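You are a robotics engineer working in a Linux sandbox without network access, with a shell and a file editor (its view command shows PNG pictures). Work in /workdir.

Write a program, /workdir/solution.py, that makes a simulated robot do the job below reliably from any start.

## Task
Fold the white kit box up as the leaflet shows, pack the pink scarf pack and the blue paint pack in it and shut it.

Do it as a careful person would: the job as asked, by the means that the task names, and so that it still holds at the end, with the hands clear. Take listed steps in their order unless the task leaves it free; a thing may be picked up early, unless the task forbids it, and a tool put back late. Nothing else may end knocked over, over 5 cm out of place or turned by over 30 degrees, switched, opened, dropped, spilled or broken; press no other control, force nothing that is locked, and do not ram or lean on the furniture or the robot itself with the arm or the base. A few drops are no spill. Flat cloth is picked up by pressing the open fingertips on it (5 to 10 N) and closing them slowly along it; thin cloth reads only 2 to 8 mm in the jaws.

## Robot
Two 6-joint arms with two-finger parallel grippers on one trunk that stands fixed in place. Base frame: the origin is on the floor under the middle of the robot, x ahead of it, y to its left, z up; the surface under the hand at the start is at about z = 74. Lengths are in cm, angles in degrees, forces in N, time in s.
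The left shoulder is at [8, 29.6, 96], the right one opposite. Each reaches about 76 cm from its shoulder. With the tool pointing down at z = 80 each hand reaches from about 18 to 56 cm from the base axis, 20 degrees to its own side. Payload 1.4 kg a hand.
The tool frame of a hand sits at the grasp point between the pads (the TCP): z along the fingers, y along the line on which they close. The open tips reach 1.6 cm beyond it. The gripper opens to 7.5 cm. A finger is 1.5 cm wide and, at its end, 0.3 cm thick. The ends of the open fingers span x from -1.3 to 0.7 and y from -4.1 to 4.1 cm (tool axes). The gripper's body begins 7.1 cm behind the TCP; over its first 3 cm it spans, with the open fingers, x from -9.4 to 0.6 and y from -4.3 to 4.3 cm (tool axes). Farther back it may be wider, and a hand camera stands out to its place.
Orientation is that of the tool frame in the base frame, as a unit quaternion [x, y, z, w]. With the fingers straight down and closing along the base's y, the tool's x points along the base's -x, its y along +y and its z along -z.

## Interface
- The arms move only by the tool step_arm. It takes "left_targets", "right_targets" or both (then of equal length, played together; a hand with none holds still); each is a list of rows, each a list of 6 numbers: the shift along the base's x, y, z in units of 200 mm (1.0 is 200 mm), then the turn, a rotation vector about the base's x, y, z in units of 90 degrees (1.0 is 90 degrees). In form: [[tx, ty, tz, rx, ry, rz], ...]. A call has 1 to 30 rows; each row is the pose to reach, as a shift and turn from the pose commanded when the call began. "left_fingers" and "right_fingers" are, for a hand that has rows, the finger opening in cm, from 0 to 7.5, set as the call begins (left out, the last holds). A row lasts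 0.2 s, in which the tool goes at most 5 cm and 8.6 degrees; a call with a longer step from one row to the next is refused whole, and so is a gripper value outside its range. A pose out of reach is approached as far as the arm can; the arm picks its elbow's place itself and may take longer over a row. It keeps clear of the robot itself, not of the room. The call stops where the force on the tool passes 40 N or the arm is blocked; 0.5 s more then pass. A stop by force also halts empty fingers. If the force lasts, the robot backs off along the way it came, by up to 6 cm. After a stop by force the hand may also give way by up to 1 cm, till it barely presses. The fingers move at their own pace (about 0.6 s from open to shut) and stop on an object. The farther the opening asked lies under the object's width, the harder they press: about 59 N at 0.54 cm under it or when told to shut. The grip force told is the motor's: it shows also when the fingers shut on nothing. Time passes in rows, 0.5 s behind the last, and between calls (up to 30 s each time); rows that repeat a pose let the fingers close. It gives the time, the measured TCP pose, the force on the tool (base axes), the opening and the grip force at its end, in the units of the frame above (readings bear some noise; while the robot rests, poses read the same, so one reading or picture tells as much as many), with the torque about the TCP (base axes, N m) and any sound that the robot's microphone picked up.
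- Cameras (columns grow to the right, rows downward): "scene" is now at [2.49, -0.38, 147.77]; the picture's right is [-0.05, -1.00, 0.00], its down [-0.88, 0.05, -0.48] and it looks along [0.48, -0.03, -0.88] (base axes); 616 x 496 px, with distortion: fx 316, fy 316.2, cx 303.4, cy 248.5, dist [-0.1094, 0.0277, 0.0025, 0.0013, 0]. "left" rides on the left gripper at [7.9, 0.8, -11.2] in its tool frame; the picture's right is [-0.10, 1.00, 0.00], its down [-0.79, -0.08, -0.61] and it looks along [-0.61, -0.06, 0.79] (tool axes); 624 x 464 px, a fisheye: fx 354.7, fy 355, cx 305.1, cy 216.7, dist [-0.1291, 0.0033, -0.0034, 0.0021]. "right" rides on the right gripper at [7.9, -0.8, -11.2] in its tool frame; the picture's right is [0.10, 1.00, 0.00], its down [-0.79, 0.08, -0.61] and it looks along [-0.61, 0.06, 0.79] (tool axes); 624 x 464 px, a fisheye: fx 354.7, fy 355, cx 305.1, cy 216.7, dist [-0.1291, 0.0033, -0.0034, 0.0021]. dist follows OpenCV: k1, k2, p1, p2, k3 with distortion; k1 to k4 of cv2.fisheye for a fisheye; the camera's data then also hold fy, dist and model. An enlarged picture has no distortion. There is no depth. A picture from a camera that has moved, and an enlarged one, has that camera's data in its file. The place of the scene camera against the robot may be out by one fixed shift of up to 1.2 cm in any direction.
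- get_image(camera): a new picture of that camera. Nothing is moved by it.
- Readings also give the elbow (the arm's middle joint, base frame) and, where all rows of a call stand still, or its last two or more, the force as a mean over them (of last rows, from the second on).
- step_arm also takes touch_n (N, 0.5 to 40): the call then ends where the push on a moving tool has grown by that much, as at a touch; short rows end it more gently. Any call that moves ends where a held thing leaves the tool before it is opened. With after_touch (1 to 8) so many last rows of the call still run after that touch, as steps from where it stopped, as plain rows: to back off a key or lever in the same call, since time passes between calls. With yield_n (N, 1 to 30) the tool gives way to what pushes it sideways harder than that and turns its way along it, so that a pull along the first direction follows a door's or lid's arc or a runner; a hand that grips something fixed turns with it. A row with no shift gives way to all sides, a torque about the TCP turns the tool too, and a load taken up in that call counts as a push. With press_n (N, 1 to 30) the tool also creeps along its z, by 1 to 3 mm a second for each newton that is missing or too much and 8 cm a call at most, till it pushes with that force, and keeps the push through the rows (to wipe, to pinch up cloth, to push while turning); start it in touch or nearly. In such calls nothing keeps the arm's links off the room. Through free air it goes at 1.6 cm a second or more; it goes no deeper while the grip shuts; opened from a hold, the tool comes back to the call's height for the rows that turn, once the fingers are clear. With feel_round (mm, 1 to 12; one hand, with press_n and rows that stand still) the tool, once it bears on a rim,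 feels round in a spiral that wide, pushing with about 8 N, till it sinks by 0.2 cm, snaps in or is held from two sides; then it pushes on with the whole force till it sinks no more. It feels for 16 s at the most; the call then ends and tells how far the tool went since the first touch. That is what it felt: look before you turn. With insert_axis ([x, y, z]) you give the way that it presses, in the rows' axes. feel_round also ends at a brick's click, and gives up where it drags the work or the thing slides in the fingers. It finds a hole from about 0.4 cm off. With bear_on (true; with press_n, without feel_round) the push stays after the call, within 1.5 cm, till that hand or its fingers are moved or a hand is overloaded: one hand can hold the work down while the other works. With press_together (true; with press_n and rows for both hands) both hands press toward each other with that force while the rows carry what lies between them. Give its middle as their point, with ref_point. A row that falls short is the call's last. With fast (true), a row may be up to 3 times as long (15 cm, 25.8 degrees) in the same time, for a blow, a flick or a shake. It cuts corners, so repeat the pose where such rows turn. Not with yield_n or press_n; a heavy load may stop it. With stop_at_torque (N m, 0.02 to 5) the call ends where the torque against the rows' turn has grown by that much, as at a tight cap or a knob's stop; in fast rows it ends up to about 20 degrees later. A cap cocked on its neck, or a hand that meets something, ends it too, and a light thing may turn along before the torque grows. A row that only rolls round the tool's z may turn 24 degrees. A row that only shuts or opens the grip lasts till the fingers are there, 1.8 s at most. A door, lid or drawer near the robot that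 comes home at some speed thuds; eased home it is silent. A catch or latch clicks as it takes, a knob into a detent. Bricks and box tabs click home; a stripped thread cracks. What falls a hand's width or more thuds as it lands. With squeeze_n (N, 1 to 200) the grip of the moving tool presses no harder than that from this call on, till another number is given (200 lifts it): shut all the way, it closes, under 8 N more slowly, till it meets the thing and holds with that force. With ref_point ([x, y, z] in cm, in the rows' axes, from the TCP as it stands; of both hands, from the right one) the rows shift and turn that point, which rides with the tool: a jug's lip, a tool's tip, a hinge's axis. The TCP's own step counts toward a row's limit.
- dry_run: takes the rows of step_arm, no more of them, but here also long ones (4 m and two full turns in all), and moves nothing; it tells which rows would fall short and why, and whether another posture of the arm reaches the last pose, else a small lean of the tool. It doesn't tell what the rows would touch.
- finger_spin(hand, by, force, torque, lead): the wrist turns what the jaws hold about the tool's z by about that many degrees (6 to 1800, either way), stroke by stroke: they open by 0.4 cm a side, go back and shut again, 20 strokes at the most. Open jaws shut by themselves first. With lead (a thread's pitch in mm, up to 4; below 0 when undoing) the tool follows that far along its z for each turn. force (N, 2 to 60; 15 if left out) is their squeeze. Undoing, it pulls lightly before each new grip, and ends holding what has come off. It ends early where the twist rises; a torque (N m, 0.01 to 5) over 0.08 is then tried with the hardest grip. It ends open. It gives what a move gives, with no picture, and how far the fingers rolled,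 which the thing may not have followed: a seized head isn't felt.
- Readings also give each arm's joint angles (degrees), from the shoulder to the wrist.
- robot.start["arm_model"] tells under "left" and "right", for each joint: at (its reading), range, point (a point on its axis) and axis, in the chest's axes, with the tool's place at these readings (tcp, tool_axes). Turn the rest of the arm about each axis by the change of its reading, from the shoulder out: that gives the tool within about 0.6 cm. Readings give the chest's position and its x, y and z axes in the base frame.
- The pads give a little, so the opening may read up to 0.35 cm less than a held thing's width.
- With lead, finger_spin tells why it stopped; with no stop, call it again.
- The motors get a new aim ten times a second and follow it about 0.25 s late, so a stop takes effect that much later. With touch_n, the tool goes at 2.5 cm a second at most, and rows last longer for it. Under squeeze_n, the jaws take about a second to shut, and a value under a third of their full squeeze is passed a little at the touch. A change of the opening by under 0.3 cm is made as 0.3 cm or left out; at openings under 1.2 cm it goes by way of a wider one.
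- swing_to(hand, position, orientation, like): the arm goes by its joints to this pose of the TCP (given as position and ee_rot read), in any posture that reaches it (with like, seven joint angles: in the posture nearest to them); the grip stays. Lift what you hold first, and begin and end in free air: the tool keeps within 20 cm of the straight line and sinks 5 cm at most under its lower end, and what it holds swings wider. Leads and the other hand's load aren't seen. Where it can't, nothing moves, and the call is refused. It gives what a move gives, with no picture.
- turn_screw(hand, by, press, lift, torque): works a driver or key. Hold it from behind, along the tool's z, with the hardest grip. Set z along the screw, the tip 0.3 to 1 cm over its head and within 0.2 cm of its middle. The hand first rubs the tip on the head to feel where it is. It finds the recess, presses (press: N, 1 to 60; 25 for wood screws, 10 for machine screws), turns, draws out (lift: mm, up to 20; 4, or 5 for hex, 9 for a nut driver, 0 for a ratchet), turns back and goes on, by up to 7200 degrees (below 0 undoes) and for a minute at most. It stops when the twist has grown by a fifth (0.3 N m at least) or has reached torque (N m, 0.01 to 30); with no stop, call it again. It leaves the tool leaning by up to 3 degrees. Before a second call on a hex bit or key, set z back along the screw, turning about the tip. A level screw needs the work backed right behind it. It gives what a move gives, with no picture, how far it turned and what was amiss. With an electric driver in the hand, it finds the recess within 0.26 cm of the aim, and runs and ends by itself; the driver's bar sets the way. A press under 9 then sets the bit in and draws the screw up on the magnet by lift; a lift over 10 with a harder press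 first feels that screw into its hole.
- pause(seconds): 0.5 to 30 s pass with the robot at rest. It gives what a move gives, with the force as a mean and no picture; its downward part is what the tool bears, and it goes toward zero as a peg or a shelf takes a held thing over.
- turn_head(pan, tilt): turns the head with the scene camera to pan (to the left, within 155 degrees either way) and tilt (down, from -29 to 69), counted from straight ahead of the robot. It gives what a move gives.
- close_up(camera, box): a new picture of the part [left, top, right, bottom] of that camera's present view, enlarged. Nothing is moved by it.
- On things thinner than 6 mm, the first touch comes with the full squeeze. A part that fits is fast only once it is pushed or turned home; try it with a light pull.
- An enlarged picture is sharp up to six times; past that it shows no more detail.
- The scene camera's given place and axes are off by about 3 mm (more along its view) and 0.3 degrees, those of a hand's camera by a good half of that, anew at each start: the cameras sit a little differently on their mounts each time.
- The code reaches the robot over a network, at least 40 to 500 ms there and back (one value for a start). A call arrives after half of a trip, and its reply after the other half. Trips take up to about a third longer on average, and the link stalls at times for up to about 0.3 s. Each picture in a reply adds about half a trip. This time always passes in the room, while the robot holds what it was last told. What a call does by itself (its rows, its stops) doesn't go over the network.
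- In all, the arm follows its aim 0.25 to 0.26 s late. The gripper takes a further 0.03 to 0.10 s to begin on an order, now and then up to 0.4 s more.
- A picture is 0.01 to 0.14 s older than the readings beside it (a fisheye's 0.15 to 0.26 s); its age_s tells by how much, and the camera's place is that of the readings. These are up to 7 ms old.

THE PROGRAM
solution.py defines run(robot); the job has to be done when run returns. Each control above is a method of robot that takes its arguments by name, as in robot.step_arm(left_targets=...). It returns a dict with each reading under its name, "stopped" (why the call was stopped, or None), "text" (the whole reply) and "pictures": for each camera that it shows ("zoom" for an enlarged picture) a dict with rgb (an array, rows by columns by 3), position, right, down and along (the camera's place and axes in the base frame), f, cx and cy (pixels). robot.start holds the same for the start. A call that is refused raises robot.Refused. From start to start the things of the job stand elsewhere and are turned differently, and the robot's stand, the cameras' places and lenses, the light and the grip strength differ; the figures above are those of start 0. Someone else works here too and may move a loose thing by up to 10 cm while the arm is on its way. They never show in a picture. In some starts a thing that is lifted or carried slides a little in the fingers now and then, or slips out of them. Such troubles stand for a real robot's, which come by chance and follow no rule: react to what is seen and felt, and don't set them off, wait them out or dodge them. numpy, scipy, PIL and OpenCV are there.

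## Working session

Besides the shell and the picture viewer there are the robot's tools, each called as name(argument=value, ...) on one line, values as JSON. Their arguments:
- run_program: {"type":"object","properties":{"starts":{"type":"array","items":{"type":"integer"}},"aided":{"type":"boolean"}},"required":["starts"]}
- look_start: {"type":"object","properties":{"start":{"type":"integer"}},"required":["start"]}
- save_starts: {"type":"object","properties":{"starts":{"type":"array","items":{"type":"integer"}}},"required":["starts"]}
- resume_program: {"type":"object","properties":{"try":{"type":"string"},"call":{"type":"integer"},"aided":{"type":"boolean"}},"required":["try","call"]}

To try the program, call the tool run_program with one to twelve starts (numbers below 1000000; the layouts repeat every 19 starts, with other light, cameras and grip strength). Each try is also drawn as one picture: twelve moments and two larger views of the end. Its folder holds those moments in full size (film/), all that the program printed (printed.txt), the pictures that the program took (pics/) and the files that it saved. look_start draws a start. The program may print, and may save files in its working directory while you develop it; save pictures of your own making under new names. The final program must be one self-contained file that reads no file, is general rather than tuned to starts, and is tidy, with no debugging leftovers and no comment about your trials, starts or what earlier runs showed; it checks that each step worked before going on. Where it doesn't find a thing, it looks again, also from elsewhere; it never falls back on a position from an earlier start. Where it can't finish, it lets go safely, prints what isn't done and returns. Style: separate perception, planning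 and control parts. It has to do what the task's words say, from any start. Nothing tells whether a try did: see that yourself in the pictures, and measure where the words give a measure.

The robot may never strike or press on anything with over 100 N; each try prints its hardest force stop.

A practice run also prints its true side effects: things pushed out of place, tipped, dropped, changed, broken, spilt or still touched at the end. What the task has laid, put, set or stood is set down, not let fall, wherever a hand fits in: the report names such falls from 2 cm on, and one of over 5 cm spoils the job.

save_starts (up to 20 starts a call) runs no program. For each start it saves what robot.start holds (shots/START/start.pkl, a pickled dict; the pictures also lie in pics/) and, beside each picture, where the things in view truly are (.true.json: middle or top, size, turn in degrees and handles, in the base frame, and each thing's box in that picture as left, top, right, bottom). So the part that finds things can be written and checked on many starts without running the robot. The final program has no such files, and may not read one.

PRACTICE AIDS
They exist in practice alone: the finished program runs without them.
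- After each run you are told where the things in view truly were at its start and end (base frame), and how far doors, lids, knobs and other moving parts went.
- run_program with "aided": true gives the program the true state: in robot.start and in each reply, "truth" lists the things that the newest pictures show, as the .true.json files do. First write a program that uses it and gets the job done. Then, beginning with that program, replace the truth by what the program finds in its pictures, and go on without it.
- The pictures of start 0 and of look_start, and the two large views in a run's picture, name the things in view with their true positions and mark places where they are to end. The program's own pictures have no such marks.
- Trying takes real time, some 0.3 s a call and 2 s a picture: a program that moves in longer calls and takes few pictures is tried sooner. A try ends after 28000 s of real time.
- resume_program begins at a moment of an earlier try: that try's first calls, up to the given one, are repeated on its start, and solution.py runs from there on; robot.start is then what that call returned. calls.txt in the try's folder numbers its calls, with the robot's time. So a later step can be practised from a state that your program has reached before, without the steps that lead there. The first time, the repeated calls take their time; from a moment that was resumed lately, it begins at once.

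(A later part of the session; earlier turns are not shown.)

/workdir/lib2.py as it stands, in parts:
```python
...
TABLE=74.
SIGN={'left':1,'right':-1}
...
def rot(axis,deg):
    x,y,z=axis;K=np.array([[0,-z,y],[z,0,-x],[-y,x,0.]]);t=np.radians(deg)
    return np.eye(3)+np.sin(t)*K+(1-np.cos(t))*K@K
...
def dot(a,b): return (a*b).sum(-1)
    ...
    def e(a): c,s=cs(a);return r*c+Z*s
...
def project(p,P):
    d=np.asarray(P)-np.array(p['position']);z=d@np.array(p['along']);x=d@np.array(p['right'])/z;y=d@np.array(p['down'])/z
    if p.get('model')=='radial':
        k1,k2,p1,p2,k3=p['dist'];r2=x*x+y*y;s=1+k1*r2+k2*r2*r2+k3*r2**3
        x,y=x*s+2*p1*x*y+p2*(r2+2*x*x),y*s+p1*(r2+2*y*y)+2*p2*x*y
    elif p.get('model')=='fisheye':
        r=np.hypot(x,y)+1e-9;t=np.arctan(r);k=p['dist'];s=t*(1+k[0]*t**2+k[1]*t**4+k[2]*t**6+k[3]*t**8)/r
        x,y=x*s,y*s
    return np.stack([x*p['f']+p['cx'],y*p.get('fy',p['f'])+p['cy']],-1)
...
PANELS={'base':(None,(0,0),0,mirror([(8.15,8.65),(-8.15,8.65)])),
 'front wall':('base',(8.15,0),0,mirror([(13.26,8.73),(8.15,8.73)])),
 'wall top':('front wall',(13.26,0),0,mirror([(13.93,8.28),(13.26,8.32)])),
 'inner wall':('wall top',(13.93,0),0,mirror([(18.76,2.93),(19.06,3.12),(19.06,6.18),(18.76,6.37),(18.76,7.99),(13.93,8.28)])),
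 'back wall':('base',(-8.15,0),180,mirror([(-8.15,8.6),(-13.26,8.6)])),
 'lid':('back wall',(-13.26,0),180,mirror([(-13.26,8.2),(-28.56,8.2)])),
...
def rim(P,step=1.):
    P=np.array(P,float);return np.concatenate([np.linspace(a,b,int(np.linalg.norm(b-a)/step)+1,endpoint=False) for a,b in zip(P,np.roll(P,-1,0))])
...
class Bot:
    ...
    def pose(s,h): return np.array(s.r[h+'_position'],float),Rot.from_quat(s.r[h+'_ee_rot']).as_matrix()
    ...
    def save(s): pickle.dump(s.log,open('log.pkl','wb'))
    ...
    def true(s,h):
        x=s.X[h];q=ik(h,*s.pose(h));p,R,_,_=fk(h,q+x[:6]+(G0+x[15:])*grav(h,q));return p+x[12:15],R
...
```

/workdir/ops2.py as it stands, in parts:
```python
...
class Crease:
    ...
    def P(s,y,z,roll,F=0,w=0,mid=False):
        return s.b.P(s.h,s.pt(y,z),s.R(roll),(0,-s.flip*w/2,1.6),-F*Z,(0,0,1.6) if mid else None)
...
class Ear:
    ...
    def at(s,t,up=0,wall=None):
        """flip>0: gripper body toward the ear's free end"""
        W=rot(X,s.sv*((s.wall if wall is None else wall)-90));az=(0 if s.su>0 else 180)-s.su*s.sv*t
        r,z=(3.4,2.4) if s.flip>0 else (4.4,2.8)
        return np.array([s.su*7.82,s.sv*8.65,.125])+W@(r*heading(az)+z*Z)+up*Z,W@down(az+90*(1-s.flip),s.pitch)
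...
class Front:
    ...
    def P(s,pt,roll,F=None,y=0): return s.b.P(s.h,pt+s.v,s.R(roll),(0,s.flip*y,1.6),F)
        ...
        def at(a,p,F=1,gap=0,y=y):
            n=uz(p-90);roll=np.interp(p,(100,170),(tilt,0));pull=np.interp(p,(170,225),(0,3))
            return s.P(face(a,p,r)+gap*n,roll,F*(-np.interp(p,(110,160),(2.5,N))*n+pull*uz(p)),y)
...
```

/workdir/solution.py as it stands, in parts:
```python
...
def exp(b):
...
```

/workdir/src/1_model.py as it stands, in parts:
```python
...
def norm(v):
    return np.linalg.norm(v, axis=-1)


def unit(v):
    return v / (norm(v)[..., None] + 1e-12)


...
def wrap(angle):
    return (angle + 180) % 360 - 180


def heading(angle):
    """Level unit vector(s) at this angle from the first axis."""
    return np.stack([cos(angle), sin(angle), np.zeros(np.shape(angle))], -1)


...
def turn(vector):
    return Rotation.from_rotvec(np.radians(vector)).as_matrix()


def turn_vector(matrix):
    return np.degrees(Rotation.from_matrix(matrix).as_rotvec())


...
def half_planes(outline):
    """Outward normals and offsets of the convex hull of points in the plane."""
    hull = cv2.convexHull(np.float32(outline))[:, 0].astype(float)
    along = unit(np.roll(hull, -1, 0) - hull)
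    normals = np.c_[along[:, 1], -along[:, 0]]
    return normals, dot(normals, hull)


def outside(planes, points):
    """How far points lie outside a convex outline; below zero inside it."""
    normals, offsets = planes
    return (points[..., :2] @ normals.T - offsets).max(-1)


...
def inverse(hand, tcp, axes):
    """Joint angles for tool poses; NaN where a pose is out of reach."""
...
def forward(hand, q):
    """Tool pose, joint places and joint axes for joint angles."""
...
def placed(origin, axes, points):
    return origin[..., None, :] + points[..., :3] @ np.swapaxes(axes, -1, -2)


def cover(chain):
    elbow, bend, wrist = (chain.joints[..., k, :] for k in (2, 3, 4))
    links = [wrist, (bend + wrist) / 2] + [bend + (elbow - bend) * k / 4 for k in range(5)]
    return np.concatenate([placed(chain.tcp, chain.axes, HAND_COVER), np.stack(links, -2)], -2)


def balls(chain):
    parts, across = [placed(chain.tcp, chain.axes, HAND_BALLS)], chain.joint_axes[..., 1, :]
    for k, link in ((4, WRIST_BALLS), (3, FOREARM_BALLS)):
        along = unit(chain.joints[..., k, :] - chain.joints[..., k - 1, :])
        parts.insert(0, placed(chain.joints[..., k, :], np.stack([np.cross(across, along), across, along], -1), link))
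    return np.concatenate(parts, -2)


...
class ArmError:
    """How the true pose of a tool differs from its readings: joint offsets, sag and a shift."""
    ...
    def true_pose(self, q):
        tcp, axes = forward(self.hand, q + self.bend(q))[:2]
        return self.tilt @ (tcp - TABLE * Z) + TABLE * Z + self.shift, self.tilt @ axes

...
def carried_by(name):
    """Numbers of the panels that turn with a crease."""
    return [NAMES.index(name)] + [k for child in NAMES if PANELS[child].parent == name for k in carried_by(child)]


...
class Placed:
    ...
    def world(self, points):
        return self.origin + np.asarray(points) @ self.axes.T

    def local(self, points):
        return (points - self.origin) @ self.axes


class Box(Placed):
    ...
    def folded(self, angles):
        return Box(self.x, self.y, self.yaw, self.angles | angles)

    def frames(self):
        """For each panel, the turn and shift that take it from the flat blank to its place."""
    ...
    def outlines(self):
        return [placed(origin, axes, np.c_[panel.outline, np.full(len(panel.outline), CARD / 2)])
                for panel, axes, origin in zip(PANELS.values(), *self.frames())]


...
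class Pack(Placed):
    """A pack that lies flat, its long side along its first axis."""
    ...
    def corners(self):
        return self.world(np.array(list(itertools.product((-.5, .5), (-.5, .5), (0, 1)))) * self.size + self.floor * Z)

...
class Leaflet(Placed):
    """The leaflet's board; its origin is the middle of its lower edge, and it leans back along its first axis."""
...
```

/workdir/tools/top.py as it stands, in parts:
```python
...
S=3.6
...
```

```bash
cd /workdir/src; cat > 2_perception.py <<'E'


# =================================================================================== perception

class View:
    """A picture with its camera, and how much each pixel looks like the blue table."""

    def __init__(self, picture, arms=None):
        self.picture, self.arms = picture, arms
        self.position = np.array(picture['position'], float)
        self.axes = np.array([picture['right'], picture['down'], picture['along']], float)
        self.rgb = cv2.GaussianBlur(np.float32(picture['rgb']), (0, 0), .7)
        soft = cv2.GaussianBlur(self.rgb, (0, 0), .8)
        self.table = np.clip(((soft[..., 2] - soft[..., 0]) / (soft.sum(2) + 30) - .06) / .07, 0, 1)
        self.light = np.log(self.rgb[..., 0] + 15)

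    def shift(self, motion, about):
        """Moves the camera by a shift and a turn about a point."""
        rotation = turn(motion[3:])
        self.position = rotation @ (self.position - about) + about + motion[:3]
        self.axes = self.axes @ rotation.T

    def project(self, points):
        return self.pixels((points - self.position) @ self.axes.T)

    def pixels(self, rays):
        picture = self.picture
        x, y = (rays[..., k] / np.maximum(rays[..., 2], 1e-3) for k in (0, 1))
        square = x * x + y * y + 1e-12
        if picture.get('model') == 'fisheye':
            angle = np.arctan(np.sqrt(square))
            scale = angle * np.polyval([*picture['dist'][::-1], 1], angle ** 2) / np.sqrt(square)
            x, y = x * scale, y * scale
        elif picture.get('model') == 'radial':
            k1, k2, p1, p2, k3 = picture['dist']
            scale = np.polyval([k3, k2, k1, 1], square)
            x, y = (x * scale + 2 * p1 * x * y + p2 * (square + 2 * x * x),
                    y * scale + p1 * (square + 2 * y * y) + 2 * p2 * x * y)
        pixels = np.stack([x * picture['f'] + picture['cx'], y * picture.get('fy', picture['f']) + picture['cy']], -1)
        return np.where((square < 3)[..., None], pixels, -1e3)

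    def sees(self, points, border=3):
        """Which points are in the picture and not behind the robot."""
        pixels = self.project(points)
        seen = ((pixels > border) & (pixels < np.array(self.table.shape[::-1]) - border)).all(-1)
        if self.arms is not None:
            rays = points - self.position
            ledge = self.position[0] + rays[..., 0] * (CHEST_Z + CHEST_HALF - self.position[2]) / rays[..., 2]
            seen &= (ledge > CHEST_FRONT + .5) | (points[..., 2] > CHEST_Z + CHEST_HALF)
            centres, radii = self.arms[:, :3] - self.position, self.arms[:, 3]
            along = unit(rays) @ centres.T
            seen &= ~((dot(centres, centres) - along ** 2 < radii ** 2) & (along < norm(rays)[..., None])).any(-1)
        return seen


def sample(image, pixels):
    return ndimage.map_coordinates(image, [pixels[..., 1], pixels[..., 0]], order=1, cval=0)


def arm_shadow(hand, q):
    """Balls (x, y, z, radius) that cover what an arm can hide from the scene camera."""
    chain = forward(hand, q)
    upper = np.c_[np.linspace(chain.joints[0], chain.joints[2], 6), np.full(6, 6.5)]
    return np.r_[np.c_[cover(chain), COVER_RADII + .5], np.c_[balls(chain), BALL_RADII + 1], upper]


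# ------------------------------------------------------------------------------ the box's edges

class Edges:
    """The rims of a box's panels as they should appear in a view, and what the picture shows there."""

    def __init__(self, view, box, panels=None):
        self.view = view
        axes, origins = box.frames()
        chosen = np.flatnonzero(np.isin(RIM_PANEL, panels)) if panels else np.arange(len(RIM))
        points = dot(axes[RIM_PANEL[chosen]], RIM[chosen, None]) + origins[RIM_PANEL[chosen]]
        seen = view.sees(points, 8) & ~self.hidden(points, axes, origins)
        chosen, self.points = chosen[seen], points[seen]
        self.panel = RIM_PANEL[chosen]
        outward, normal = dot(axes[self.panel], RIM_OUTWARD[chosen, None]), axes[self.panel, :, 2]
        ray = unit(self.points - view.position)
        across = np.cross(np.cross(normal, outward), ray)
        self.weight = norm(across)
        self.across = unit(across) * np.where(dot(across, outward) < 0, -1, 1)[:, None]
        self.pixels = view.project(self.points)
        step = (view.project(self.points + .05 * self.across) - self.pixels) / .05
        self.scale, self.direction = norm(step), unit(step)
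        self.half = CARD / 2 * abs(dot(normal, self.across)) * self.scale
        self.facing = dot(outward, ray) < 0
        self.dark = self.facing & RIM_CUT[chosen] & (self.half > .6)
        self.broad = dot(outward, self.across) > .15

    def hidden(self, points, axes, origins):
        hidden = np.zeros(len(points), bool)
        for planes, frame, origin in zip(PLANES, axes, origins):
            eye, ends = ((p - origin) @ frame - CARD / 2 * Z for p in (self.view.position, points))
            behind = np.flatnonzero(ends[:, 2] * np.sign(eye[2]) < -.15)
            ends = ends[behind]
            hidden[behind] |= outside(planes, ends + (eye - ends) * (ends[:, 2] / (ends[:, 2] - eye[2]))[:, None]) < .15
        return hidden

    def probe(self, image, offsets, further):
        return sample(image, self.pixels[:, None] + (offsets + further[:, None])[..., None] * self.direction[:, None])

    def strength(self, offsets):
        """How clearly each rim shows at these offsets (pixels): as card against table, or as a dark cut edge."""
        light, table, half = self.view.light, self.view.table, self.half
        face = np.where(self.facing, -half, half)
        step = self.probe(light, offsets, face - 1.3) - self.probe(light, offsets, face + 1.3)
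        step = np.where(self.facing[:, None], (step + self.probe(light, offsets, half - 1.3)
                                               - self.probe(light, offsets, half + 1.3)), step)
        outline = step * self.probe(table, offsets, half + 3.5) * (1 - self.probe(table, offsets, face - 2.5))
        beside = np.minimum(self.probe(light, offsets, -half - 1.7), self.probe(light, offsets, half + 1.7))
        line = beside - (self.probe(light, offsets, -half / 2) + self.probe(light, offsets, half / 2)) / 2
        return np.maximum(outline / .3, line / .2 * self.dark[:, None])

    def expected(self):
        return self.dark | (self.probe(self.view.table, np.zeros(1), self.half + 3.5)[:, 0] > .5)

    def agreement(self, slack=.08):
        """For each rim point, from -1 (the picture contradicts it) to 1 (it is seen)."""
        if not len(self.points):
            return np.zeros(0)
        found = np.clip(self.strength(np.outer(self.scale, np.linspace(-slack, slack, 5))).max(1), 0, 1)
        bare = self.probe(self.view.table, np.zeros(1), -self.half - 2.5 - slack * self.scale)[:, 0] * self.broad
        return self.weight * (found - np.maximum(.5 * self.expected(), bare) * (1 - found))

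    def measure(self, reach):
        """Offsets (cm) of the rims that are found within reach, and which these are."""
        offsets = np.linspace(-reach, reach, 25)
        strength = self.strength(np.outer(self.scale, offsets)) if len(self.points) else np.zeros((0, 25))
        best = (strength * (1 - .3 * (offsets / reach) ** 2)).argmax(1)
        found = (strength.max(1) > .5) & (best > 0) & (best < 24)
        peak = np.maximum(strength - .7 * strength[np.arange(len(best)), best, None], 0)
        peak *= abs(offsets - offsets[best, None]) < np.maximum(2 / self.scale[:, None], reach / 10)
        return (peak @ offsets / (peak.sum(1) + 1e-9))[found], found

    def motion_rows(self, about):
        """How each rim moves across itself for a shift (cm) and a turn (degrees) about a point."""
        return np.c_[self.across, np.radians(np.cross(self.points - about, self.across))]

    def crease_row(self, box, name):
        axes, origins = (part[NAMES.index(name)] for part in box.frames())
        hinge = axes @ np.r_[PANELS[name].hinge, CARD / 2] + origins
        row = self.motion_rows(hinge)[:, 3:] @ (axes @ heading(PANELS[name].away - 90))
        return row * np.isin(self.panel, carried_by(name))


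def robust_step(rows, offsets, spread, reach, done):
    """Least-squares change that meets the offsets, held back by a prior on the change made so far."""
    change, prior = np.zeros(rows.shape[1]), np.diag(1 / np.square(spread))
    for width in reach * np.array([1, .5, .3, .3]):
        weights = 1 / (1 + ((offsets - rows @ change) / width) ** 2) ** 2 / .15 ** 2
        information = rows.T @ (rows * weights[:, None]) + prior
        change = np.linalg.solve(information, rows.T @ (weights * offsets) - prior @ done)
    return change, information


def fit_box(view, box, creases=(), reaches=(.6, .3, .2), panels=None):
    """The box's place and the angles of these creases, drawn onto the edges in the view."""
    spread, done = np.r_[2, 2, 5, [4] * len(creases)], np.zeros(3 + len(creases))
    for reach in reaches:
        edges = Edges(view, box, panels)
        offsets, found = edges.measure(reach)
        rows = np.column_stack([edges.motion_rows(box.origin)[:, [0, 1, 5]]] + [edges.crease_row(box, n) for n in creases])
        change, _ = robust_step(rows[found], offsets, spread, reach, done)
        done += change
        box = box.at(box.x + change[0], box.y + change[1], box.yaw + change[2])
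        box = box.folded({name: box[name] + step for name, step in zip(creases, change[3:])})
    return box


def fit_camera(view, box, about, spread, reaches):
    """Moves the view's camera till the box's edges match; returns that motion and how well it is known."""
    done, information = np.zeros(6), None
    for reach in reaches:
        edges = Edges(view, box)
        offsets, found = edges.measure(reach)
        change, information = robust_step(-edges.motion_rows(about + done[:3])[found], offsets, spread, reach, done)
        view.shift(change, about + done[:3])
        done = np.r_[done[:3] + change[:3], turn_vector(turn(change[3:]) @ turn(done[3:]))]
    return done, information


def match(view, box, panels=None):
    """Share of the expected edges that the view shows, and how many were expected."""
    edges = Edges(view, box, panels)
    if not len(edges.points):
        return 0., 0
    agreement = edges.agreement(.15)
    telling = edges.expected() | (abs(agreement) > .3)
    return agreement[telling].sum() / (edges.weight[telling].sum() + 1e-9), int(telling.sum())


def scan_creases(view, box, candidates):
    """The best supported of these sets of crease angles, and its support."""
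    panels = sorted({k for name in candidates[0] for k in carried_by(name)})
    scores = [Edges(view, box.folded(angles), panels).agreement(.12).sum() for angles in candidates]
    return box.folded(candidates[int(np.argmax(scores))]), max(scores)


# ------------------------------------------------------------------------- things on the table

class TopView:
    """A scene view laid out on the table's plane."""
    STEP, CORNER = .5, np.array([0., -75.])

    def __init__(self, view):
        self.view = view
        self.points = np.dstack([np.moveaxis(np.mgrid[:200, :280], 0, -1) * self.STEP + self.CORNER,
                                 np.full((200, 280), TABLE)])
        self.seen, pixels = view.sees(self.points), view.project(self.points)
        self.table = sample(view.table, pixels) * self.seen
        self.light = sample(view.light, pixels)

    def cells(self, points):
        """Where points appear on the table's plane, as (column, row) in sixteenths of a cell."""
        eye = self.view.position
        ground = eye + (points - eye) * (TABLE - eye[2]) / (points[..., 2:] - eye[2])
        return np.int32((ground[..., :2] - self.CORNER)[..., ::-1] / self.STEP * 16)

    def mask(self, outlines):
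        mask = np.zeros(self.seen.shape, np.uint8)
        for outline in outlines:
            cv2.fillConvexPoly(mask, cv2.convexHull(self.cells(outline)), 1, shift=4)
        return mask > 0

    def table_points(self):
        """Points of the table's top that are seen."""
        labels, count = ndimage.label(ndimage.binary_opening(self.table > .9, iterations=2))
        areas = np.bincount(labels.ravel(), minlength=count + 1) * self.STEP ** 2
        return self.points[(labels > 0) & (areas[labels] > 25)]


def search_box(top, table, box, yaws, count=4):
    """The likeliest places of a box folded like this one, anywhere on the table."""
    on_table = outside(table, top.points) < 1
    white = np.float32(np.where(on_table, 1 - top.table, .3) * top.seen * (top.light > np.log(90)) - top.table)
    middle, places = box.at(45, 0, 0), []
    for yaw in yaws:
        shape = top.mask(middle.at(middle.x, middle.y, yaw).outlines())
        ring = ndimage.binary_dilation(shape, iterations=3) & ~shape
        anchor = tuple(int(k) for k in top.cells(middle.origin) // 16)
        score = sum(cv2.filter2D(image, -1, np.float32(kernel / kernel.sum()), anchor=anchor, borderType=cv2.BORDER_CONSTANT)
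                    for image, kernel in ((white, shape), (np.float32(top.table), ring)))
        best = np.unravel_index(score.argmax(), score.shape)
        places.append((score[best], *top.points[best][:2], yaw))
    chosen = []
    for _, x, y, yaw in sorted(places, reverse=True):
        if all(np.hypot(x - other.x, y - other.y) > 2 or abs(wrap(yaw - other.yaw)) > 8 for other in chosen):
            chosen.append(box.at(x, y, yaw))
    return chosen[:count]


def find_leaflet(top, box):
    """The leaflet, by the lower and side edges of its board against the table; None if it isn't seen."""
    view, board = top.view, Leaflet(0, 0, 0)
    known = np.float32(top.seen & ~top.mask(box.outlines()))
    across, up = np.linspace(-20, 20, 21), np.linspace(.04, .6, 8)
    inner = np.r_[board.face(across, .04), board.face(-20.2, up), board.face(20.2, up)]
    outer = np.r_[board.face(across, 0) - X, board.face(-22, up), board.face(22, up)]

    def score(poses):
        turned = rot(Z, poses[:, 2])
        origins = np.c_[poses[:, :2], np.full(len(poses), TABLE)]
        values = []
        for points in (inner, outer):
            cells = top.cells(placed(origins, turned, points)) / 16
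            values.append((sample(known, cells), sample(top.table, cells)))
        (seen, bare), (seen_beside, table) = values
        return (seen * seen_beside * table * (1 - bare) - bare).sum(1)

    poses = np.array(list(itertools.product(range(20, 76), range(-56, 57), range(-90, 91, 4))), float)
    ahead = top.cells(np.c_[poses[:, :2] + 2 * heading(poses[:, 2])[:, :2], np.full(len(poses), TABLE)]) / 16
    poses = poses[sample(known * (1 - top.table) * ndimage.binary_dilation(top.table > .9, iterations=30), ahead) > .5]
    if not len(poses):
        return None
    best = poses[np.concatenate([score(part) for part in np.array_split(poses, 20)]).argmax()]
    poses = best + np.array(list(itertools.product(np.arange(-1.5, 1.6, .25), np.arange(-1.5, 1.6, .25), range(-4, 5))))
    scores = score(poses)
    return Leaflet(*poses[scores > scores.max() - .2].mean(0)) if scores.max() > 7 else None


def pack_colour(view, name):
    red, green, blue = np.moveaxis(view.rgb / (view.rgb.sum(2, keepdims=True) + 30), 2, 0)
    if name.startswith('pink'):
        return (red - green > .03) & (blue - green > -.005)
    return (blue - red > .36) & (blue - green > .2)


def find_pack(view, name, floor=0.):
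    """A pack, by the outline of its colour, and how well that outline fits it; None if it isn't seen."""
    size, mask = PACK_SIZES[name], pack_colour(view, name)
    rows, columns = np.nonzero(ndimage.binary_opening(mask, np.ones((2, 2))))
    if len(rows) < 20:
        return None, 0.
    grid = np.dstack([np.moveaxis(np.mgrid[5:95:.25, -60:60:.25], 0, -1), np.full((360, 480), TABLE + floor + size[2] / 2)])
    coloured = (sample(np.float32(mask), view.project(grid)) > .5) & view.sees(grid, 0)
    labels, count = ndimage.label(ndimage.binary_closing(coloured, iterations=3))
    if not count:
        return None, 0.
    patch = grid[labels == np.bincount(labels.ravel())[1:].argmax() + 1]
    (x, y), (a, b), yaw = cv2.minAreaRect(np.float32(patch[:, :2]))
    region = cv2.convexHull(np.float32(view.project(patch)))
    near = np.array([cv2.pointPolygonTest(region, (float(c), float(r)), True) > -2 for c, r in zip(columns, rows)])
    if near.sum() < 20:
        return None, 0.
    seen = cv2.convexHull(np.float32(np.c_[columns, rows][near]))

    def misfit(pose):
        outline = cv2.convexHull(np.float32(view.project(Pack(name, *pose[:2], 10 * pose[2], floor).corners())))
        common = cv2.intersectConvexConvex(outline, seen)[0]
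        return 1 - common / (cv2.contourArea(outline) + cv2.contourArea(seen) - common)

    start = np.array([x, y, (yaw + 90 * (b > a)) / 10])
    best = minimize(misfit, start, method='Nelder-Mead',
                    options={'initial_simplex': start + np.r_[np.zeros((1, 3)), .4 * np.eye(3)], 'xatol': .01})
    return Pack(name, *best.x[:2], 10 * best.x[2], floor), 1 - best.fun


# ---------------------------------------------------------------------------------- calibration

Sighting = namedtuple('Sighting', 'q tcp axes whitening')


def sight_hand(view, box, q, tcp, axes, search):
    """The pose of a tool, read off its camera's picture of the box; None if too little of it is seen."""
    edges = Edges(view, box)
    points, across = edges.points[edges.panel >= 0], edges.across
    if len(points) < 60:
        return None
    steps = np.arange(-search, search + .1, .75)
    turns = np.array(list(itertools.product(steps, steps, steps[::3]))) @ view.axes
    rays = [(points[::2] + side * across[::2] - view.position) @ turn(turns) @ view.axes.T for side in (.5, -.5)]
    table, card = (sample(image, view.pixels(ray)) for image, ray in
                   zip((view.table, (1 - view.table) * (view.light > np.log(90))), rays))
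    best = turns[(table * card).sum(1).argmax()]
    tcp, axes = turn(best) @ (tcp - view.position) + view.position, turn(best) @ axes
    view.shift(np.r_[0, 0, 0, best], view.position)
    motion, information = fit_camera(view, box, tcp, [2, 2, 2, 4, 4, 4], (1, .8, .5, .3, .2, .15))
    share, count = match(view, box)
    if share < .3 or count < 40:
        return None
    covariance = np.linalg.inv(information) + np.diag([.08] * 3 + [.25] * 3) ** 2
    return Sighting(q, tcp + motion[:3], turn(motion[3:]) @ axes, np.linalg.cholesky(np.linalg.inv(covariance)).T)


def fit_arm(hand, sightings):
    """The errors of an arm that best explain where its camera saw the tool to be, and what is left over."""
    def residuals(values):
        error, parts = ArmError(hand, values * ArmError.SPREAD), [values]
        for sighting in sightings:
            tcp, axes = error.true_pose(sighting.q)
            parts.append(sighting.whitening @ np.r_[tcp + axes @ error.camera_shift - sighting.tcp,
                                                    turn_vector(axes @ error.camera_turn @ sighting.axes.T)])
        return np.concatenate(parts)

    result = least_squares(residuals, np.zeros(len(ArmError.SPREAD)), loss='soft_l1', f_scale=2.5, max_nfev=12)
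    return ArmError(hand, result.x * ArmError.SPREAD), norm(result.fun[len(result.x):].reshape(-1, 6))
E
cd ..; cat > tools/dev.py <<'E'
import glob,json,pickle,time,sys,os
from PIL import Image
for f in sorted(glob.glob('/workdir/src/[0-9]_*.py')): exec(compile(open(f).read(),f,'exec'))
np.set_printoptions(precision=2,suppress=True,linewidth=200)
def load(png):
    p=json.load(open(png[:-4]+'.json'));p['rgb']=np.array(Image.open(png).convert('RGB'));return p
def truth_of(k):
    T={}
    for f in glob.glob(f'/workdir/shots/{k}/pics/*.true.json'):
        t=json.load(open(f));t=t if isinstance(t,list) else t['things']
        T.update({x['name']:x for x in t})
    return T
def draw(view,box,scale=1):
    im=cv2.resize(view.picture['rgb'],None,fx=scale,fy=scale,interpolation=cv2.INTER_CUBIC);e=Edges(view,box)
    for p,a,x in zip(e.pixels,e.agreement(),e.expected() if len(e.points) else []):
        if x or abs(a)>.3: cv2.circle(im,tuple(int(v) for v in (p+.5)*scale),1,(0,200,0) if a>.3 else (255,0,0),-1)
    return im
def poly(im,view,P,col=(255,255,0),scale=1): cv2.polylines(im,[np.int32((view.project(P)+.5)*scale)],True,col,1)
def sheet(ims,cols,out='/tmp/m.png',scale=1):
    h=max(i.shape[0] for i in ims);w=max(i.shape[1] for i in ims);S=np.zeros((h*-(-len(ims)//cols),w*cols,3),np.uint8)
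    for k,i in enumerate(ims): S[k//cols*h:k//cols*h+i.shape[0],k%cols*w:k%cols*w+i.shape[1]]=i
    Image.fromarray(cv2.resize(S,None,fx=scale,fy=scale,interpolation=cv2.INTER_AREA)).save(out)
E
cat > /tmp/t1.py <<'E'
exec(open('/workdir/tools/dev.py').read())
ims=[]
for k in range(19):
    s=pickle.load(open(f'/workdir/shots/{k}/start.pkl','rb'));T=truth_of(k);t0=time.time()
    arms=np.concatenate([arm_shadow(h,inverse(h,np.array(s[h+'_position']),Rotation.from_quat(s[h+'_ee_rot']).as_matrix())) for h in SIGN])
    v=View(s['pictures']['scene'],arms);top=TopView(v);table=half_planes(top.table_points()[:,:2])
    c=[fit_box(v,b,reaches=(1.5,1,.6)) for b in search_box(top,table,Box(0,0,0),range(-180,180,4))];m=[match(v,b) for b in c]
    b=c[int(np.argmax([a*n for a,n in m]))];t1=time.time();L=find_leaflet(top,b);t2=time.time()
    tb=T['white kit box'];o=f"{k} box {np.r_[b.x-tb['centre'][0],b.y-tb['centre'][1],b.yaw+90-tb['yaw']]} {[(round(float(a),2),n) for a,n in m[:3]]}"
    if L and 'kit box leaflet' in T: tl=T['kit box leaflet'];o+=f" leaf {L.local(np.array(tl['centre']))[:2]} {L.yaw-90-tl['yaw']:.0f}"
    im=draw(v,b)
    if L: poly(im,v,L.world(L.face(np.array([-21,21,21,-21]),np.array([0,0,1,1]))))
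    for n in PACK_SIZES:
        p,q=find_pack(v,n)
        if p and n in T: o+=f" {n[:4]} {p.local(np.array(T[n]['centre']))[:2]} {(p.yaw-T[n]['yaw']+90)%180-90:.0f} {q:.2f}"
    print(o,f'{t1-t0:.1f} {t2-t1:.1f} {time.time()-t2:.1f}');ims.append(im)
sheet([ims[k] for k in (1,3,5,8,13,17)],3,scale=.85)
E
python3 /tmp/t1.py
```

```text
0 box [ 0.08 -0.07  0.35] [(-0.43, 349), (-0.29, 284), (0.98, 167)] pink [ 0.52 -0.24] 2 0.85 blue [ 0.25 -0.28] 8 0.46 1.4 0.3 0.5
1 box [-0.22 -0.61 -0.16] [(0.98, 175), (0.83, 141), (0.28, 192)] leaf [-76.01 -37.94] 87 pink [0.6  0.02] -6 0.80 blue [ 3.37 -3.67] -76 0.10 1.4 0.5 0.4
2 box [ 3.02 -0.86 37.64] [(-0.27, 351), (-0.35, 217), (-0.21, 265)] leaf [-71.02 -29.31] 85 pink [0.14 0.31] 2 0.89 blue [0.47 0.4 ] -2 0.07 1.4 0.6 0.5
3 box [0.35 0.6  1.18] [(0.99, 213), (-0.3, 266), (-0.28, 330)] leaf [-82.6  -36.28] 97 pink [-0.56 -0.28] -8 0.35 blue [ 0.16 -0.04] -11 0.45 1.3 0.5 0.5
4 box [ 0.01 -0.49  0.61] [(-0.37, 292), (-0.39, 319), (0.97, 141)] pink [ 0.45 -0.63] 0 0.96 blue [-0.    0.15] -10 0.38 1.3 0.2 0.4
5 box [ 0.11  0.07 -0.03] [(0.98, 192), (0.71, 163), (-0.19, 269)] leaf [-84.16 -29.88] 81 pink [-0.21  0.4 ] -8 0.40 blue [-0.24  0.59] -14 0.15 1.3 0.5 0.5
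6 box [   5.76    2.43 -179.01] [(-0.36, 445), (-0.31, 453), (-0.32, 535)] pink [-0.07 -0.23] 0 0.96 1.4 0.3 0.3
7 box [ 0.1  -0.18  0.42] [(0.08, 174), (-0.45, 415), (0.98, 170)] pink [-0.07  0.44] -0 0.87 blue [0.66 1.28] 29 0.14 1.3 0.5 0.4
8 box [0.6  0.44 0.25] [(0.99, 184), (-0.52, 376), (0.78, 141)] pink [-0.66 -1.1 ] -23 0.30 blue [-0.87 -1.58] 21 0.21 1.3 0.2 0.4
9 box [   1.2    -0.37 -185.34] [(-0.29, 388), (-0.53, 538), (-0.54, 614)] pink [0.45 0.13] -0 0.85 blue [0.22 1.9 ] 16 0.07 1.3 0.2 0.4
10 box [-0.06 -0.05  0.26] [(0.99, 149), (0.74, 125), (-0.19, 338)] pink [ 0.01 -0.23] 1 0.89 1.3 0.2 0.3
11 box [ 0.09 -0.63  0.12] [(0.99, 184), (-0.12, 270), (-0.07, 436)] pink [0.64 0.3 ] -2 0.87 blue [0.72 1.29] 31 0.15 1.3 0.2 0.2
12 box [0.24 0.19 0.08] [(1.0, 184), (-0.07, 193), (-0.29, 310)] pink [-0.23  0.1 ] 2 0.89 blue [ 0.15 -0.42] 12 0.49 1.3 0.4 0.3
13 box [-0.31  0.57  0.34] [(0.99, 237), (0.48, 194), (-0.07, 254)] pink [-0.24 -0.12] 0 0.89 blue [ 1.2  -2.06] 42 0.09 1.2 0.3 0.4
14 box [0.4  0.43 1.05] [(-0.14, 345), (0.91, 185), (-0.22, 343)] pink [-0.44  0.2 ] 1 0.93 1.2 0.2 0.3
15 box [ 0.69 -0.36  0.1 ] [(0.99, 211), (-0.12, 275), (-0.27, 278)] leaf [21.56 12.44] 85 pink [-0.07  0.48] -6 0.79 blue [ 1.2  -3.52] -29 0.11 1.2 0.6 0.4
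16 box [ 0.07 -0.22  0.29] [(1.0, 223), (0.75, 168), (0.79, 189)] pink [-0.97 -0.04] -3 0.54 blue [ 3.45 -2.89] -89 0.08 1.2 0.4 0.4
17 box [-0.5   0.57 -0.07] [(0.99, 217), (0.54, 185), (-0.08, 300)] pink [ 0.28 -0.65] -3 0.87 blue [ 0.55 -2.43] -31 0.09 1.3 0.4 0.4
18 box [-0.26  0.22  0.27] [(0.98, 207), (0.25, 186), (-0.23, 334)] pink [ 0.13 -0.51] -6 0.45 blue [ 3.45 -3.44] -84 0.08 1.2 0.2 0.4
```

```bash
cd /workdir; cat > /tmp/t2.py <<'E'
exec(open('/workdir/tools/dev.py').read())
ims=[]
for k in range(19):
    s=pickle.load(open(f'/workdir/shots/{k}/start.pkl','rb'));T=truth_of(k)
    arms=np.concatenate([arm_shadow(h,inverse(h,np.array(s[h+'_position']),Rotation.from_quat(s[h+'_ee_rot']).as_matrix())) for h in SIGN])
    v=View(s['pictures']['scene'],arms);top=TopView(v);tp=top.table_points();table=half_planes(tp[:,:2])
    c=v.rgb/(v.rgb.sum(2,keepdims=True)+30);f=np.dstack([c[...,2]-c[...,0],c[...,2]-c[...,1],c[...,0]-c[...,1],v.rgb[...,0]])
    px=v.project(tp).astype(int);tv=f[px[:,1],px[:,0]]
    o=f'{k} table {np.percentile(tv[:,0],[5,50,99])} {np.percentile(tv[:,1],[50,99])} red {np.median(tv[:,3]):.0f}'
    for n in PACK_SIZES:
        if n in T:
            p=Pack(n,*T[n]['centre'][:2],T[n]['yaw']);px=v.project(p.rim()).astype(int);pv=f[px[:,1],px[:,0]];o+=f' {n[:4]} {np.percentile(pv[:,:3],75,axis=0)}'
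    if k%2==0: print(o)
    im=np.dstack([np.exp(top.light)*top.seen,top.table*255,(outside(table,top.points)<1)*120]).clip(0,255).astype(np.uint8)
    ims.append(np.ascontiguousarray(im[::-1,::-1]))
sheet([ims[k] for k in (1,2,6,9,8,13)],3,scale=1.6)
E
python3 /tmp/t2.py
```

```text
0 table [0.13 0.14 0.35] [0.08 0.23] red 100 pink [0.03 0.04 0.04] blue [ 0.36  0.23 -0.08]
2 table [0.12 0.13 0.34] [0.08 0.22] red 83 pink [0.07 0.06 0.04] blue [ 0.35  0.22 -0.07]
4 table [0.12 0.2  0.39] [0.15 0.27] red 78 pink [0.01 0.04 0.06] blue [ 0.34  0.23 -0.07]
6 table [0.11 0.23 0.35] [0.16 0.23] red 77 pink [-0.01  0.02  0.05] blue [ 0.27  0.18 -0.06]
8 table [0.13 0.14 0.36] [0.08 0.23] red 86 pink [0.02 0.04 0.04] blue [ 0.33  0.21 -0.09]
10 table [0.12 0.13 0.35] [0.08 0.23] red 94 pink [0.01 0.04 0.05] blue [ 0.3   0.2  -0.06]
12 table [0.12 0.13 0.36] [0.08 0.24] red 83 pink [0.02 0.04 0.03] blue [ 0.36  0.24 -0.07]
14 table [0.12 0.13 0.36] [0.07 0.23] red 84 pink [-0.01  0.02  0.05] blue [ 0.33  0.21 -0.07]
16 table [0.13 0.13 0.3 ] [0.08 0.19] red 69 pink [0.01 0.03 0.04] blue [ 0.31  0.19 -0.04]
18 table [0.12 0.13 0.37] [0.07 0.23] red 88 pink [0.03 0.03 0.03] blue [ 0.29  0.18 -0.09]
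```

View /tmp/m.png

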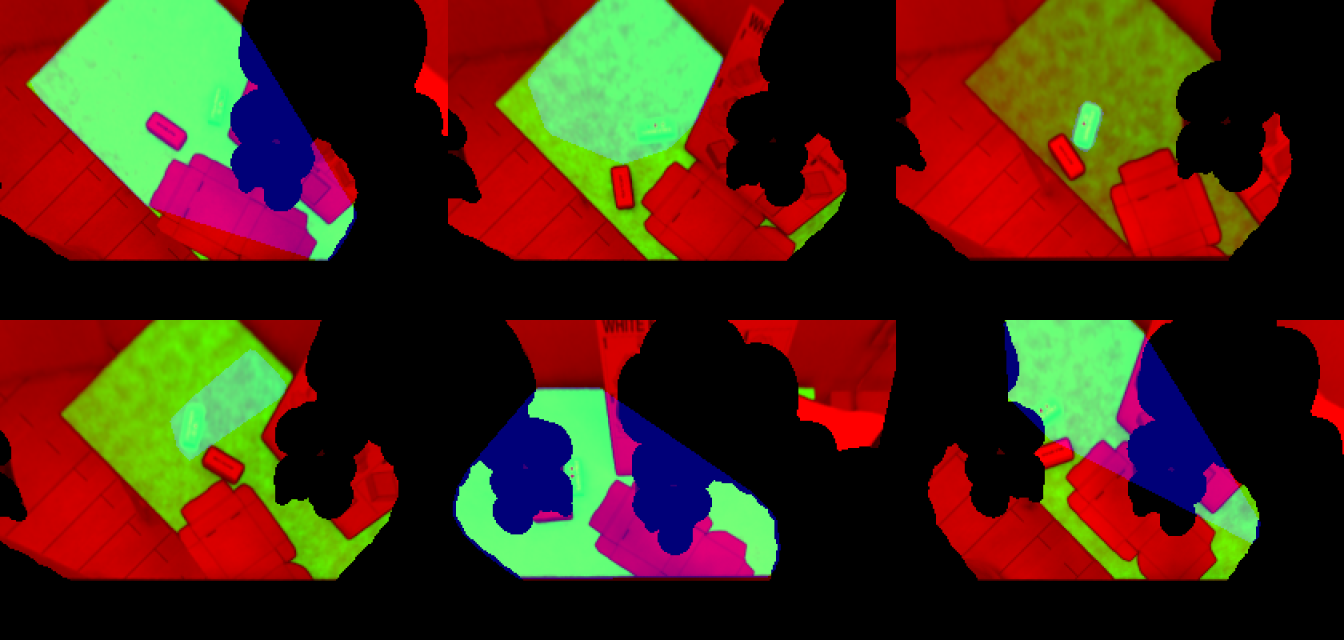

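```bash
cd /workdir; cat > /tmp/t2.py <<'E'
exec(open('/workdir/tools/dev.py').read())
for k in range(19):
    s=pickle.load(open(f'/workdir/shots/{k}/start.pkl','rb'));T=truth_of(k);tb=T['white kit box'];b=Box(*tb['centre'][:2],tb['yaw']-90);o=f'{k}'
    for cam in ('scene','right'):
        v=View(s['pictures'][cam]);soft=cv2.GaussianBlur(v.rgb,(0,0),.8);bl=(soft[...,2]-soft[...,0])/(soft.sum(2)+30)
        g=np.array([[u,w,0] for u in range(-20,16) for w in range(-6,7)]);P=b.world(g);P=P[v.sees(P)];l=sample(soft.sum(2),v.project(P));c=sample(bl,v.project(P))[l>350]
        bright=soft.sum(2)>np.percentile(soft.sum(2),50);n=np.percentile(bl[bright],10);t=bl[(bl>n+.075)&(soft.sum(2)>150)]
        o+=f' | card {np.percentile(c,[5,50,95])*100} n {n*100:.1f} wall {np.percentile(bl[bright],[50,80])*100} table {np.percentile(t,[10,50,90]).round(2)*100}'
    print(o.replace('  ',' '))
E
python3 /tmp/t2.py | sed -E 's/(\.[0-9])[0-9]+/\1/g; s/  +/ /g'
```

```text
0 | card [-0.2 0.0 0.5] n 0.0 wall [2.2 2.7] table [11. 13. 14.] | card [-1.1 -0.9 -0.5] n -1.8 wall [-0.8 1.3] table [10. 12. 13.]
1 | card [-0.0 0.1 0.4] n 0.3 wall [3. 3.3] table [12. 14. 14.] | card [-0.6 -0.4 -0.3] n -1.1 wall [-0.4 1.4] table [11. 13. 14.]
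2 | card [-1.5 -1.2 -0.5] n -1.1 wall [1.2 1.8] table [10. 12. 13.] | card [0.8 1.0 1.5] n -0.2 wall [0.9 2.5] table [11. 13. 14.]
3 | card [-0.3 -0.2 -0.0] n -0.1 wall [1.1 2.7 ] table [12. 13. 14.] | card [-0.7 -0.4 -0.1] n -1.0 wall [-0.4 0.9] table [10. 12. 13.]
4 | card [-2.0 -1.9 -1.6] n -2.2 wall [-0.1 1.0] table [ 9. 11. 12.] | card [2.1 2.3 2.5] n 1.8 wall [2.3 4.0] table [13. 15. 16.]
5 | card [0.9 1.2 1.4] n 1.2 wall [2.8 4.3] table [13. 14. 15.] | card [1.5 1.7 2.0] n 1.0 wall [1.8 4.2] table [13. 15. 16.]
6 | card [-4. -3.8 -3.4] n -2.9 wall [-2.1 -0.8] table [ 8. 9. 10.] | card [-2.1 -1.9 -1.7] n -2.6 wall [-1.8 0.6] table [ 9. 11. 12.]
7 | card [-0.9 -0.7 -0.4 ] n -0.6 wall [0.8 2.2] table [11. 13. 13.] | card [-0.4 -0.2 -0.1 ] n -0.8 wall [-0.1 2.3] table [11. 13. 14.]
8 | card [0.6 0.8 1.1 ] n 0.8 wall [2.3 4.0] table [13. 14. 15.] | card [-0.4 -0.2 -0.0] n -0.5 wall [-0.1 3.0] table [11. 12. 13.]
9 | card [-1.6 -1.5 -1.2] n -0.7 wall [0.0 1.4] table [11. 12. 12.] | card [-1.4 -1.2 -1. ] n -2.3 wall [-1.2 1.3] table [10. 11. 12.]
10 | card [-1.3 -1.0 -0.7] n -0.8 wall [1.3 2.1] table [ 9. 12. 13.] | card [-2.7 -2.4 -2.2] n -2.9 wall [-2.3 0.4] table [ 8. 10. 11.]
11 | card [-1.6 -1.5 -1.3 ] n -1.4 wall [0.0 1.4] table [11. 12. 13.] | card [0.0 0.2 0.5 ] n -0.3 wall [0.3 2.6] table [11. 13. 14.]
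12 | card [-0.9 -0.8 -0.6] n -0.8 wall [1.1 2.2] table [11. 12. 13.] | card [-2.6 -2.5 -2.3] n -3.0 wall [-2.4 -0.7] table [ 9. 11. 11.]
13 | card [-1.3 -1.1 -0.8] n -1.1 wall [1.0 1.7] table [11. 12. 13.] | card [-1.2 -1.0 -0.8 ] n -1.8 wall [-1. 1.0] table [10. 11. 12.]
14 | card [-1.9 -1.8 -1.5] n -1.9 wall [0.1 0.7] table [10. 11. 12.] | card [-0.8 -0.6 -0.4] n -1.4 wall [-0.5 1.6] table [11. 12. 13.]
15 | card [-0.5 -0.4 -0.2] n -0.3 wall [1.1 2.3] table [11. 13. 13.] | card [-0.6 -0.4 -0.2] n -1.5 wall [-0.5 2.0] table [10. 12. 13.]
16 | card [-0.6 -0.4 -0.1] n 0.0 wall [1.8 2.4] table [10. 13. 14.] | card [0.8 0.9 1.1] n 0.2 wall [0.9 2.7] table [12. 14. 15.]
17 | card [-1.4 -1.1 -0.9] n -0.7 wall [1.0 1.6] table [11. 12. 13.] | card [0.0 0.3 0.5] n -0.5 wall [0.4 2.5 ] table [11. 13. 14.]
18 | card [-1.5 -1.2 -0.9] n -1.1 wall [0.2 1.5] table [11. 12. 13.] | card [-1.9 -1.7 -1.4] n -2.4 wall [-1.5 0.9] table [10. 11. 12.]
```

```bash
cd /workdir; python3 - <<'E'
import re
s=open('src/2_perception.py').read()
a=s.index("    def __init__(self, picture, arms=None):");b=s.index("    def shift(self")
s=s[:a]+'''    def __init__(self, picture, arms=None, white=None):
        self.picture, self.arms = picture, arms
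        self.position = np.array(picture['position'], float)
        self.axes = np.array([picture['right'], picture['down'], picture['along']], float)
        rgb = cv2.GaussianBlur(np.float32(picture['rgb']), (0, 0), .7)
        self.white = card_colour(rgb) if white is None else white
        self.rgb = rgb / self.white
        self.table = np.clip((blueness(cv2.GaussianBlur(self.rgb, (0, 0), .8)) - .045) / .04, 0, 1)
        self.light = np.log(self.rgb[..., 0] + 15)

'''+s[b:]
s=s.replace('''class View:''','''def blueness(rgb):
    return (rgb[..., 2] - rgb[..., 0]) / (rgb.sum(-1) + 30)


def card_colour(rgb):
    """The colour cast of a picture, from the least blue of its brighter pixels."""
    pixels = cv2.GaussianBlur(rgb, (0, 0), 2)[::3, ::3].reshape(-1, 3)
    pixels = pixels[pixels.sum(1) > np.median(pixels.sum(1))]
    colour = np.median(pixels[blueness(pixels) <= np.percentile(blueness(pixels), 20)], 0)
    return colour / colour.mean()


class View:''',1)
s=s.replace("return (red - green > .03) & (blue - green > -.005)","return (red - green > .022) & (blue - green > .005)").replace("return (blue - red > .36) & (blue - green > .2)","return blue - red > .23")
open('src/2_perception.py','w').write(s)
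E
sed -i 's/{\[(round(float(a),2),n) for a,n in m\[:3\]\]}/{[round(float(a),2) for a,n in m[:3]]}/' /tmp/t1.py; python3 /tmp/t1.py
```

```text
0 box [ 0.08 -0.07  0.3 ] [0.98, -0.47, -0.18] pink [ 0.25 -0.23] 1 0.93 blue [ 0.37 -0.13] -1 0.94 1.5 0.3 0.7
1 box [-0.24 -0.6  -0.16] [0.96, 0.76, -0.09] leaf [-76.85 -38.12] 87 pink [0.78 0.03] -3 0.88 blue [-0.26 -0.69] 0 0.92 1.4 0.5 0.5
2 box [-0.27 -0.06  0.03] [-0.04, -0.36, 0.27] leaf [-72.17 -30.62] 86 pink [0.13 0.38] 1 0.94 blue [ 0.4  -0.14] -1 0.95 1.4 0.7 0.4
3 box [0.34 0.59 1.1 ] [0.98, -0.28, -0.31] leaf [-83.52 -35.71] 98 pink [-0.56 -0.48] 0 0.94 blue [-0.6   0.22] 1 0.95 1.4 0.5 0.4
4 box [-0.04 -0.52  0.52] [0.98, -0.52, 0.68] pink [ 0.55 -0.65] 1 0.93 blue [0.64 0.25] -0 0.95 1.4 0.4 0.5
5 box [ 0.11  0.07 -0.02] [0.97, 0.66, -0.22] leaf [-84.37 -31.49] 81 pink [0.05 0.18] -2 0.91 blue [ 0.21 -0.04] -0 0.92 1.5 0.5 0.5
6 box [0.42 0.38 0.49] [0.97, 0.03, -0.6] pink [-0.24 -0.24] -0 0.94 blue [-0.06  0.47] 1 0.94 1.4 0.5 0.4
7 box [ 0.09 -0.19  0.34] [0.97, -0.45, -0.41] pink [0.05 0.43] -1 0.93 blue [ 0.03 -0.46] -0 0.94 1.4 0.5 0.4
8 box [0.6  0.44 0.23] [0.99, -0.53, 0.74] pink [-0.4 -1.1] -20 0.39 blue [-0.52 -0.35] 2 0.92 1.3 0.2 0.2
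9 box [-0.24 -0.44  0.12] [0.98, -0.42, -0.33] leaf [-71.72 -37.47] 95 pink [0.56 0.  ] -0 0.92 blue [-0.32 -0.69] -1 0.92 1.4 0.6 0.7
10 box [-0.1  -0.04  0.29] [0.99, 0.69, -0.32] pink [-0.08 -0.32] 1 0.92 blue [ 4.17 -1.96] 29 0.48 1.4 0.4 0.5
11 box [ 0.08 -0.66  0.06] [0.98, 0.58, -0.28] leaf [-83.51 -35.02] 100 pink [0.66 0.2 ] -3 0.89 blue [ 0.38 -0.53] 0 0.94 1.4 0.5 0.5
12 box [0.24 0.17 0.  ] [0.98, -0.2, 0.62] pink [-0.16  0.08] 0 0.94 blue [ 0.05 -0.08] 0 0.94 1.4 0.5 0.5
13 box [-0.3   0.55  0.28] [0.98, 0.37, -0.31] pink [-0.42 -0.2 ] 0 0.91 blue [ 1.89 -0.05] 1 0.66 1.5 0.4 0.4
14 box [0.24 0.41 0.13] [0.98, -0.15, 0.69] pink [-0.47  0.16] -0 0.95 blue [3.01 0.15] 0 0.59 1.4 0.4 0.4
15 box [ 0.67 -0.36  0.11] [0.98, -0.25, 0.71] leaf [-68.83 -37.56] 86 pink [0.08 0.54] -3 0.87 blue [-0.17  0.59] 0 0.95 1.4 0.6 0.4
16 box [ 0.09 -0.23  0.22] [0.98, 0.42, 0.61] pink [0.4  0.02] 3 0.82 blue [0.15 0.75] -3 0.81 1.3 0.4 0.4
17 box [-0.5   0.55 -0.13] [0.97, 0.47, -0.36] pink [ 0.2  -0.63] -3 0.86 blue [ 0.26 -0.48] -0 0.96 1.3 0.5 0.5
18 box [-0.28  0.21  0.22] [0.99, -0.16, -0.3] pink [ 0.26 -0.4 ] -3 0.87 blue [ 0.5  -0.04] -1 0.92 1.3 0.5 0.4
```

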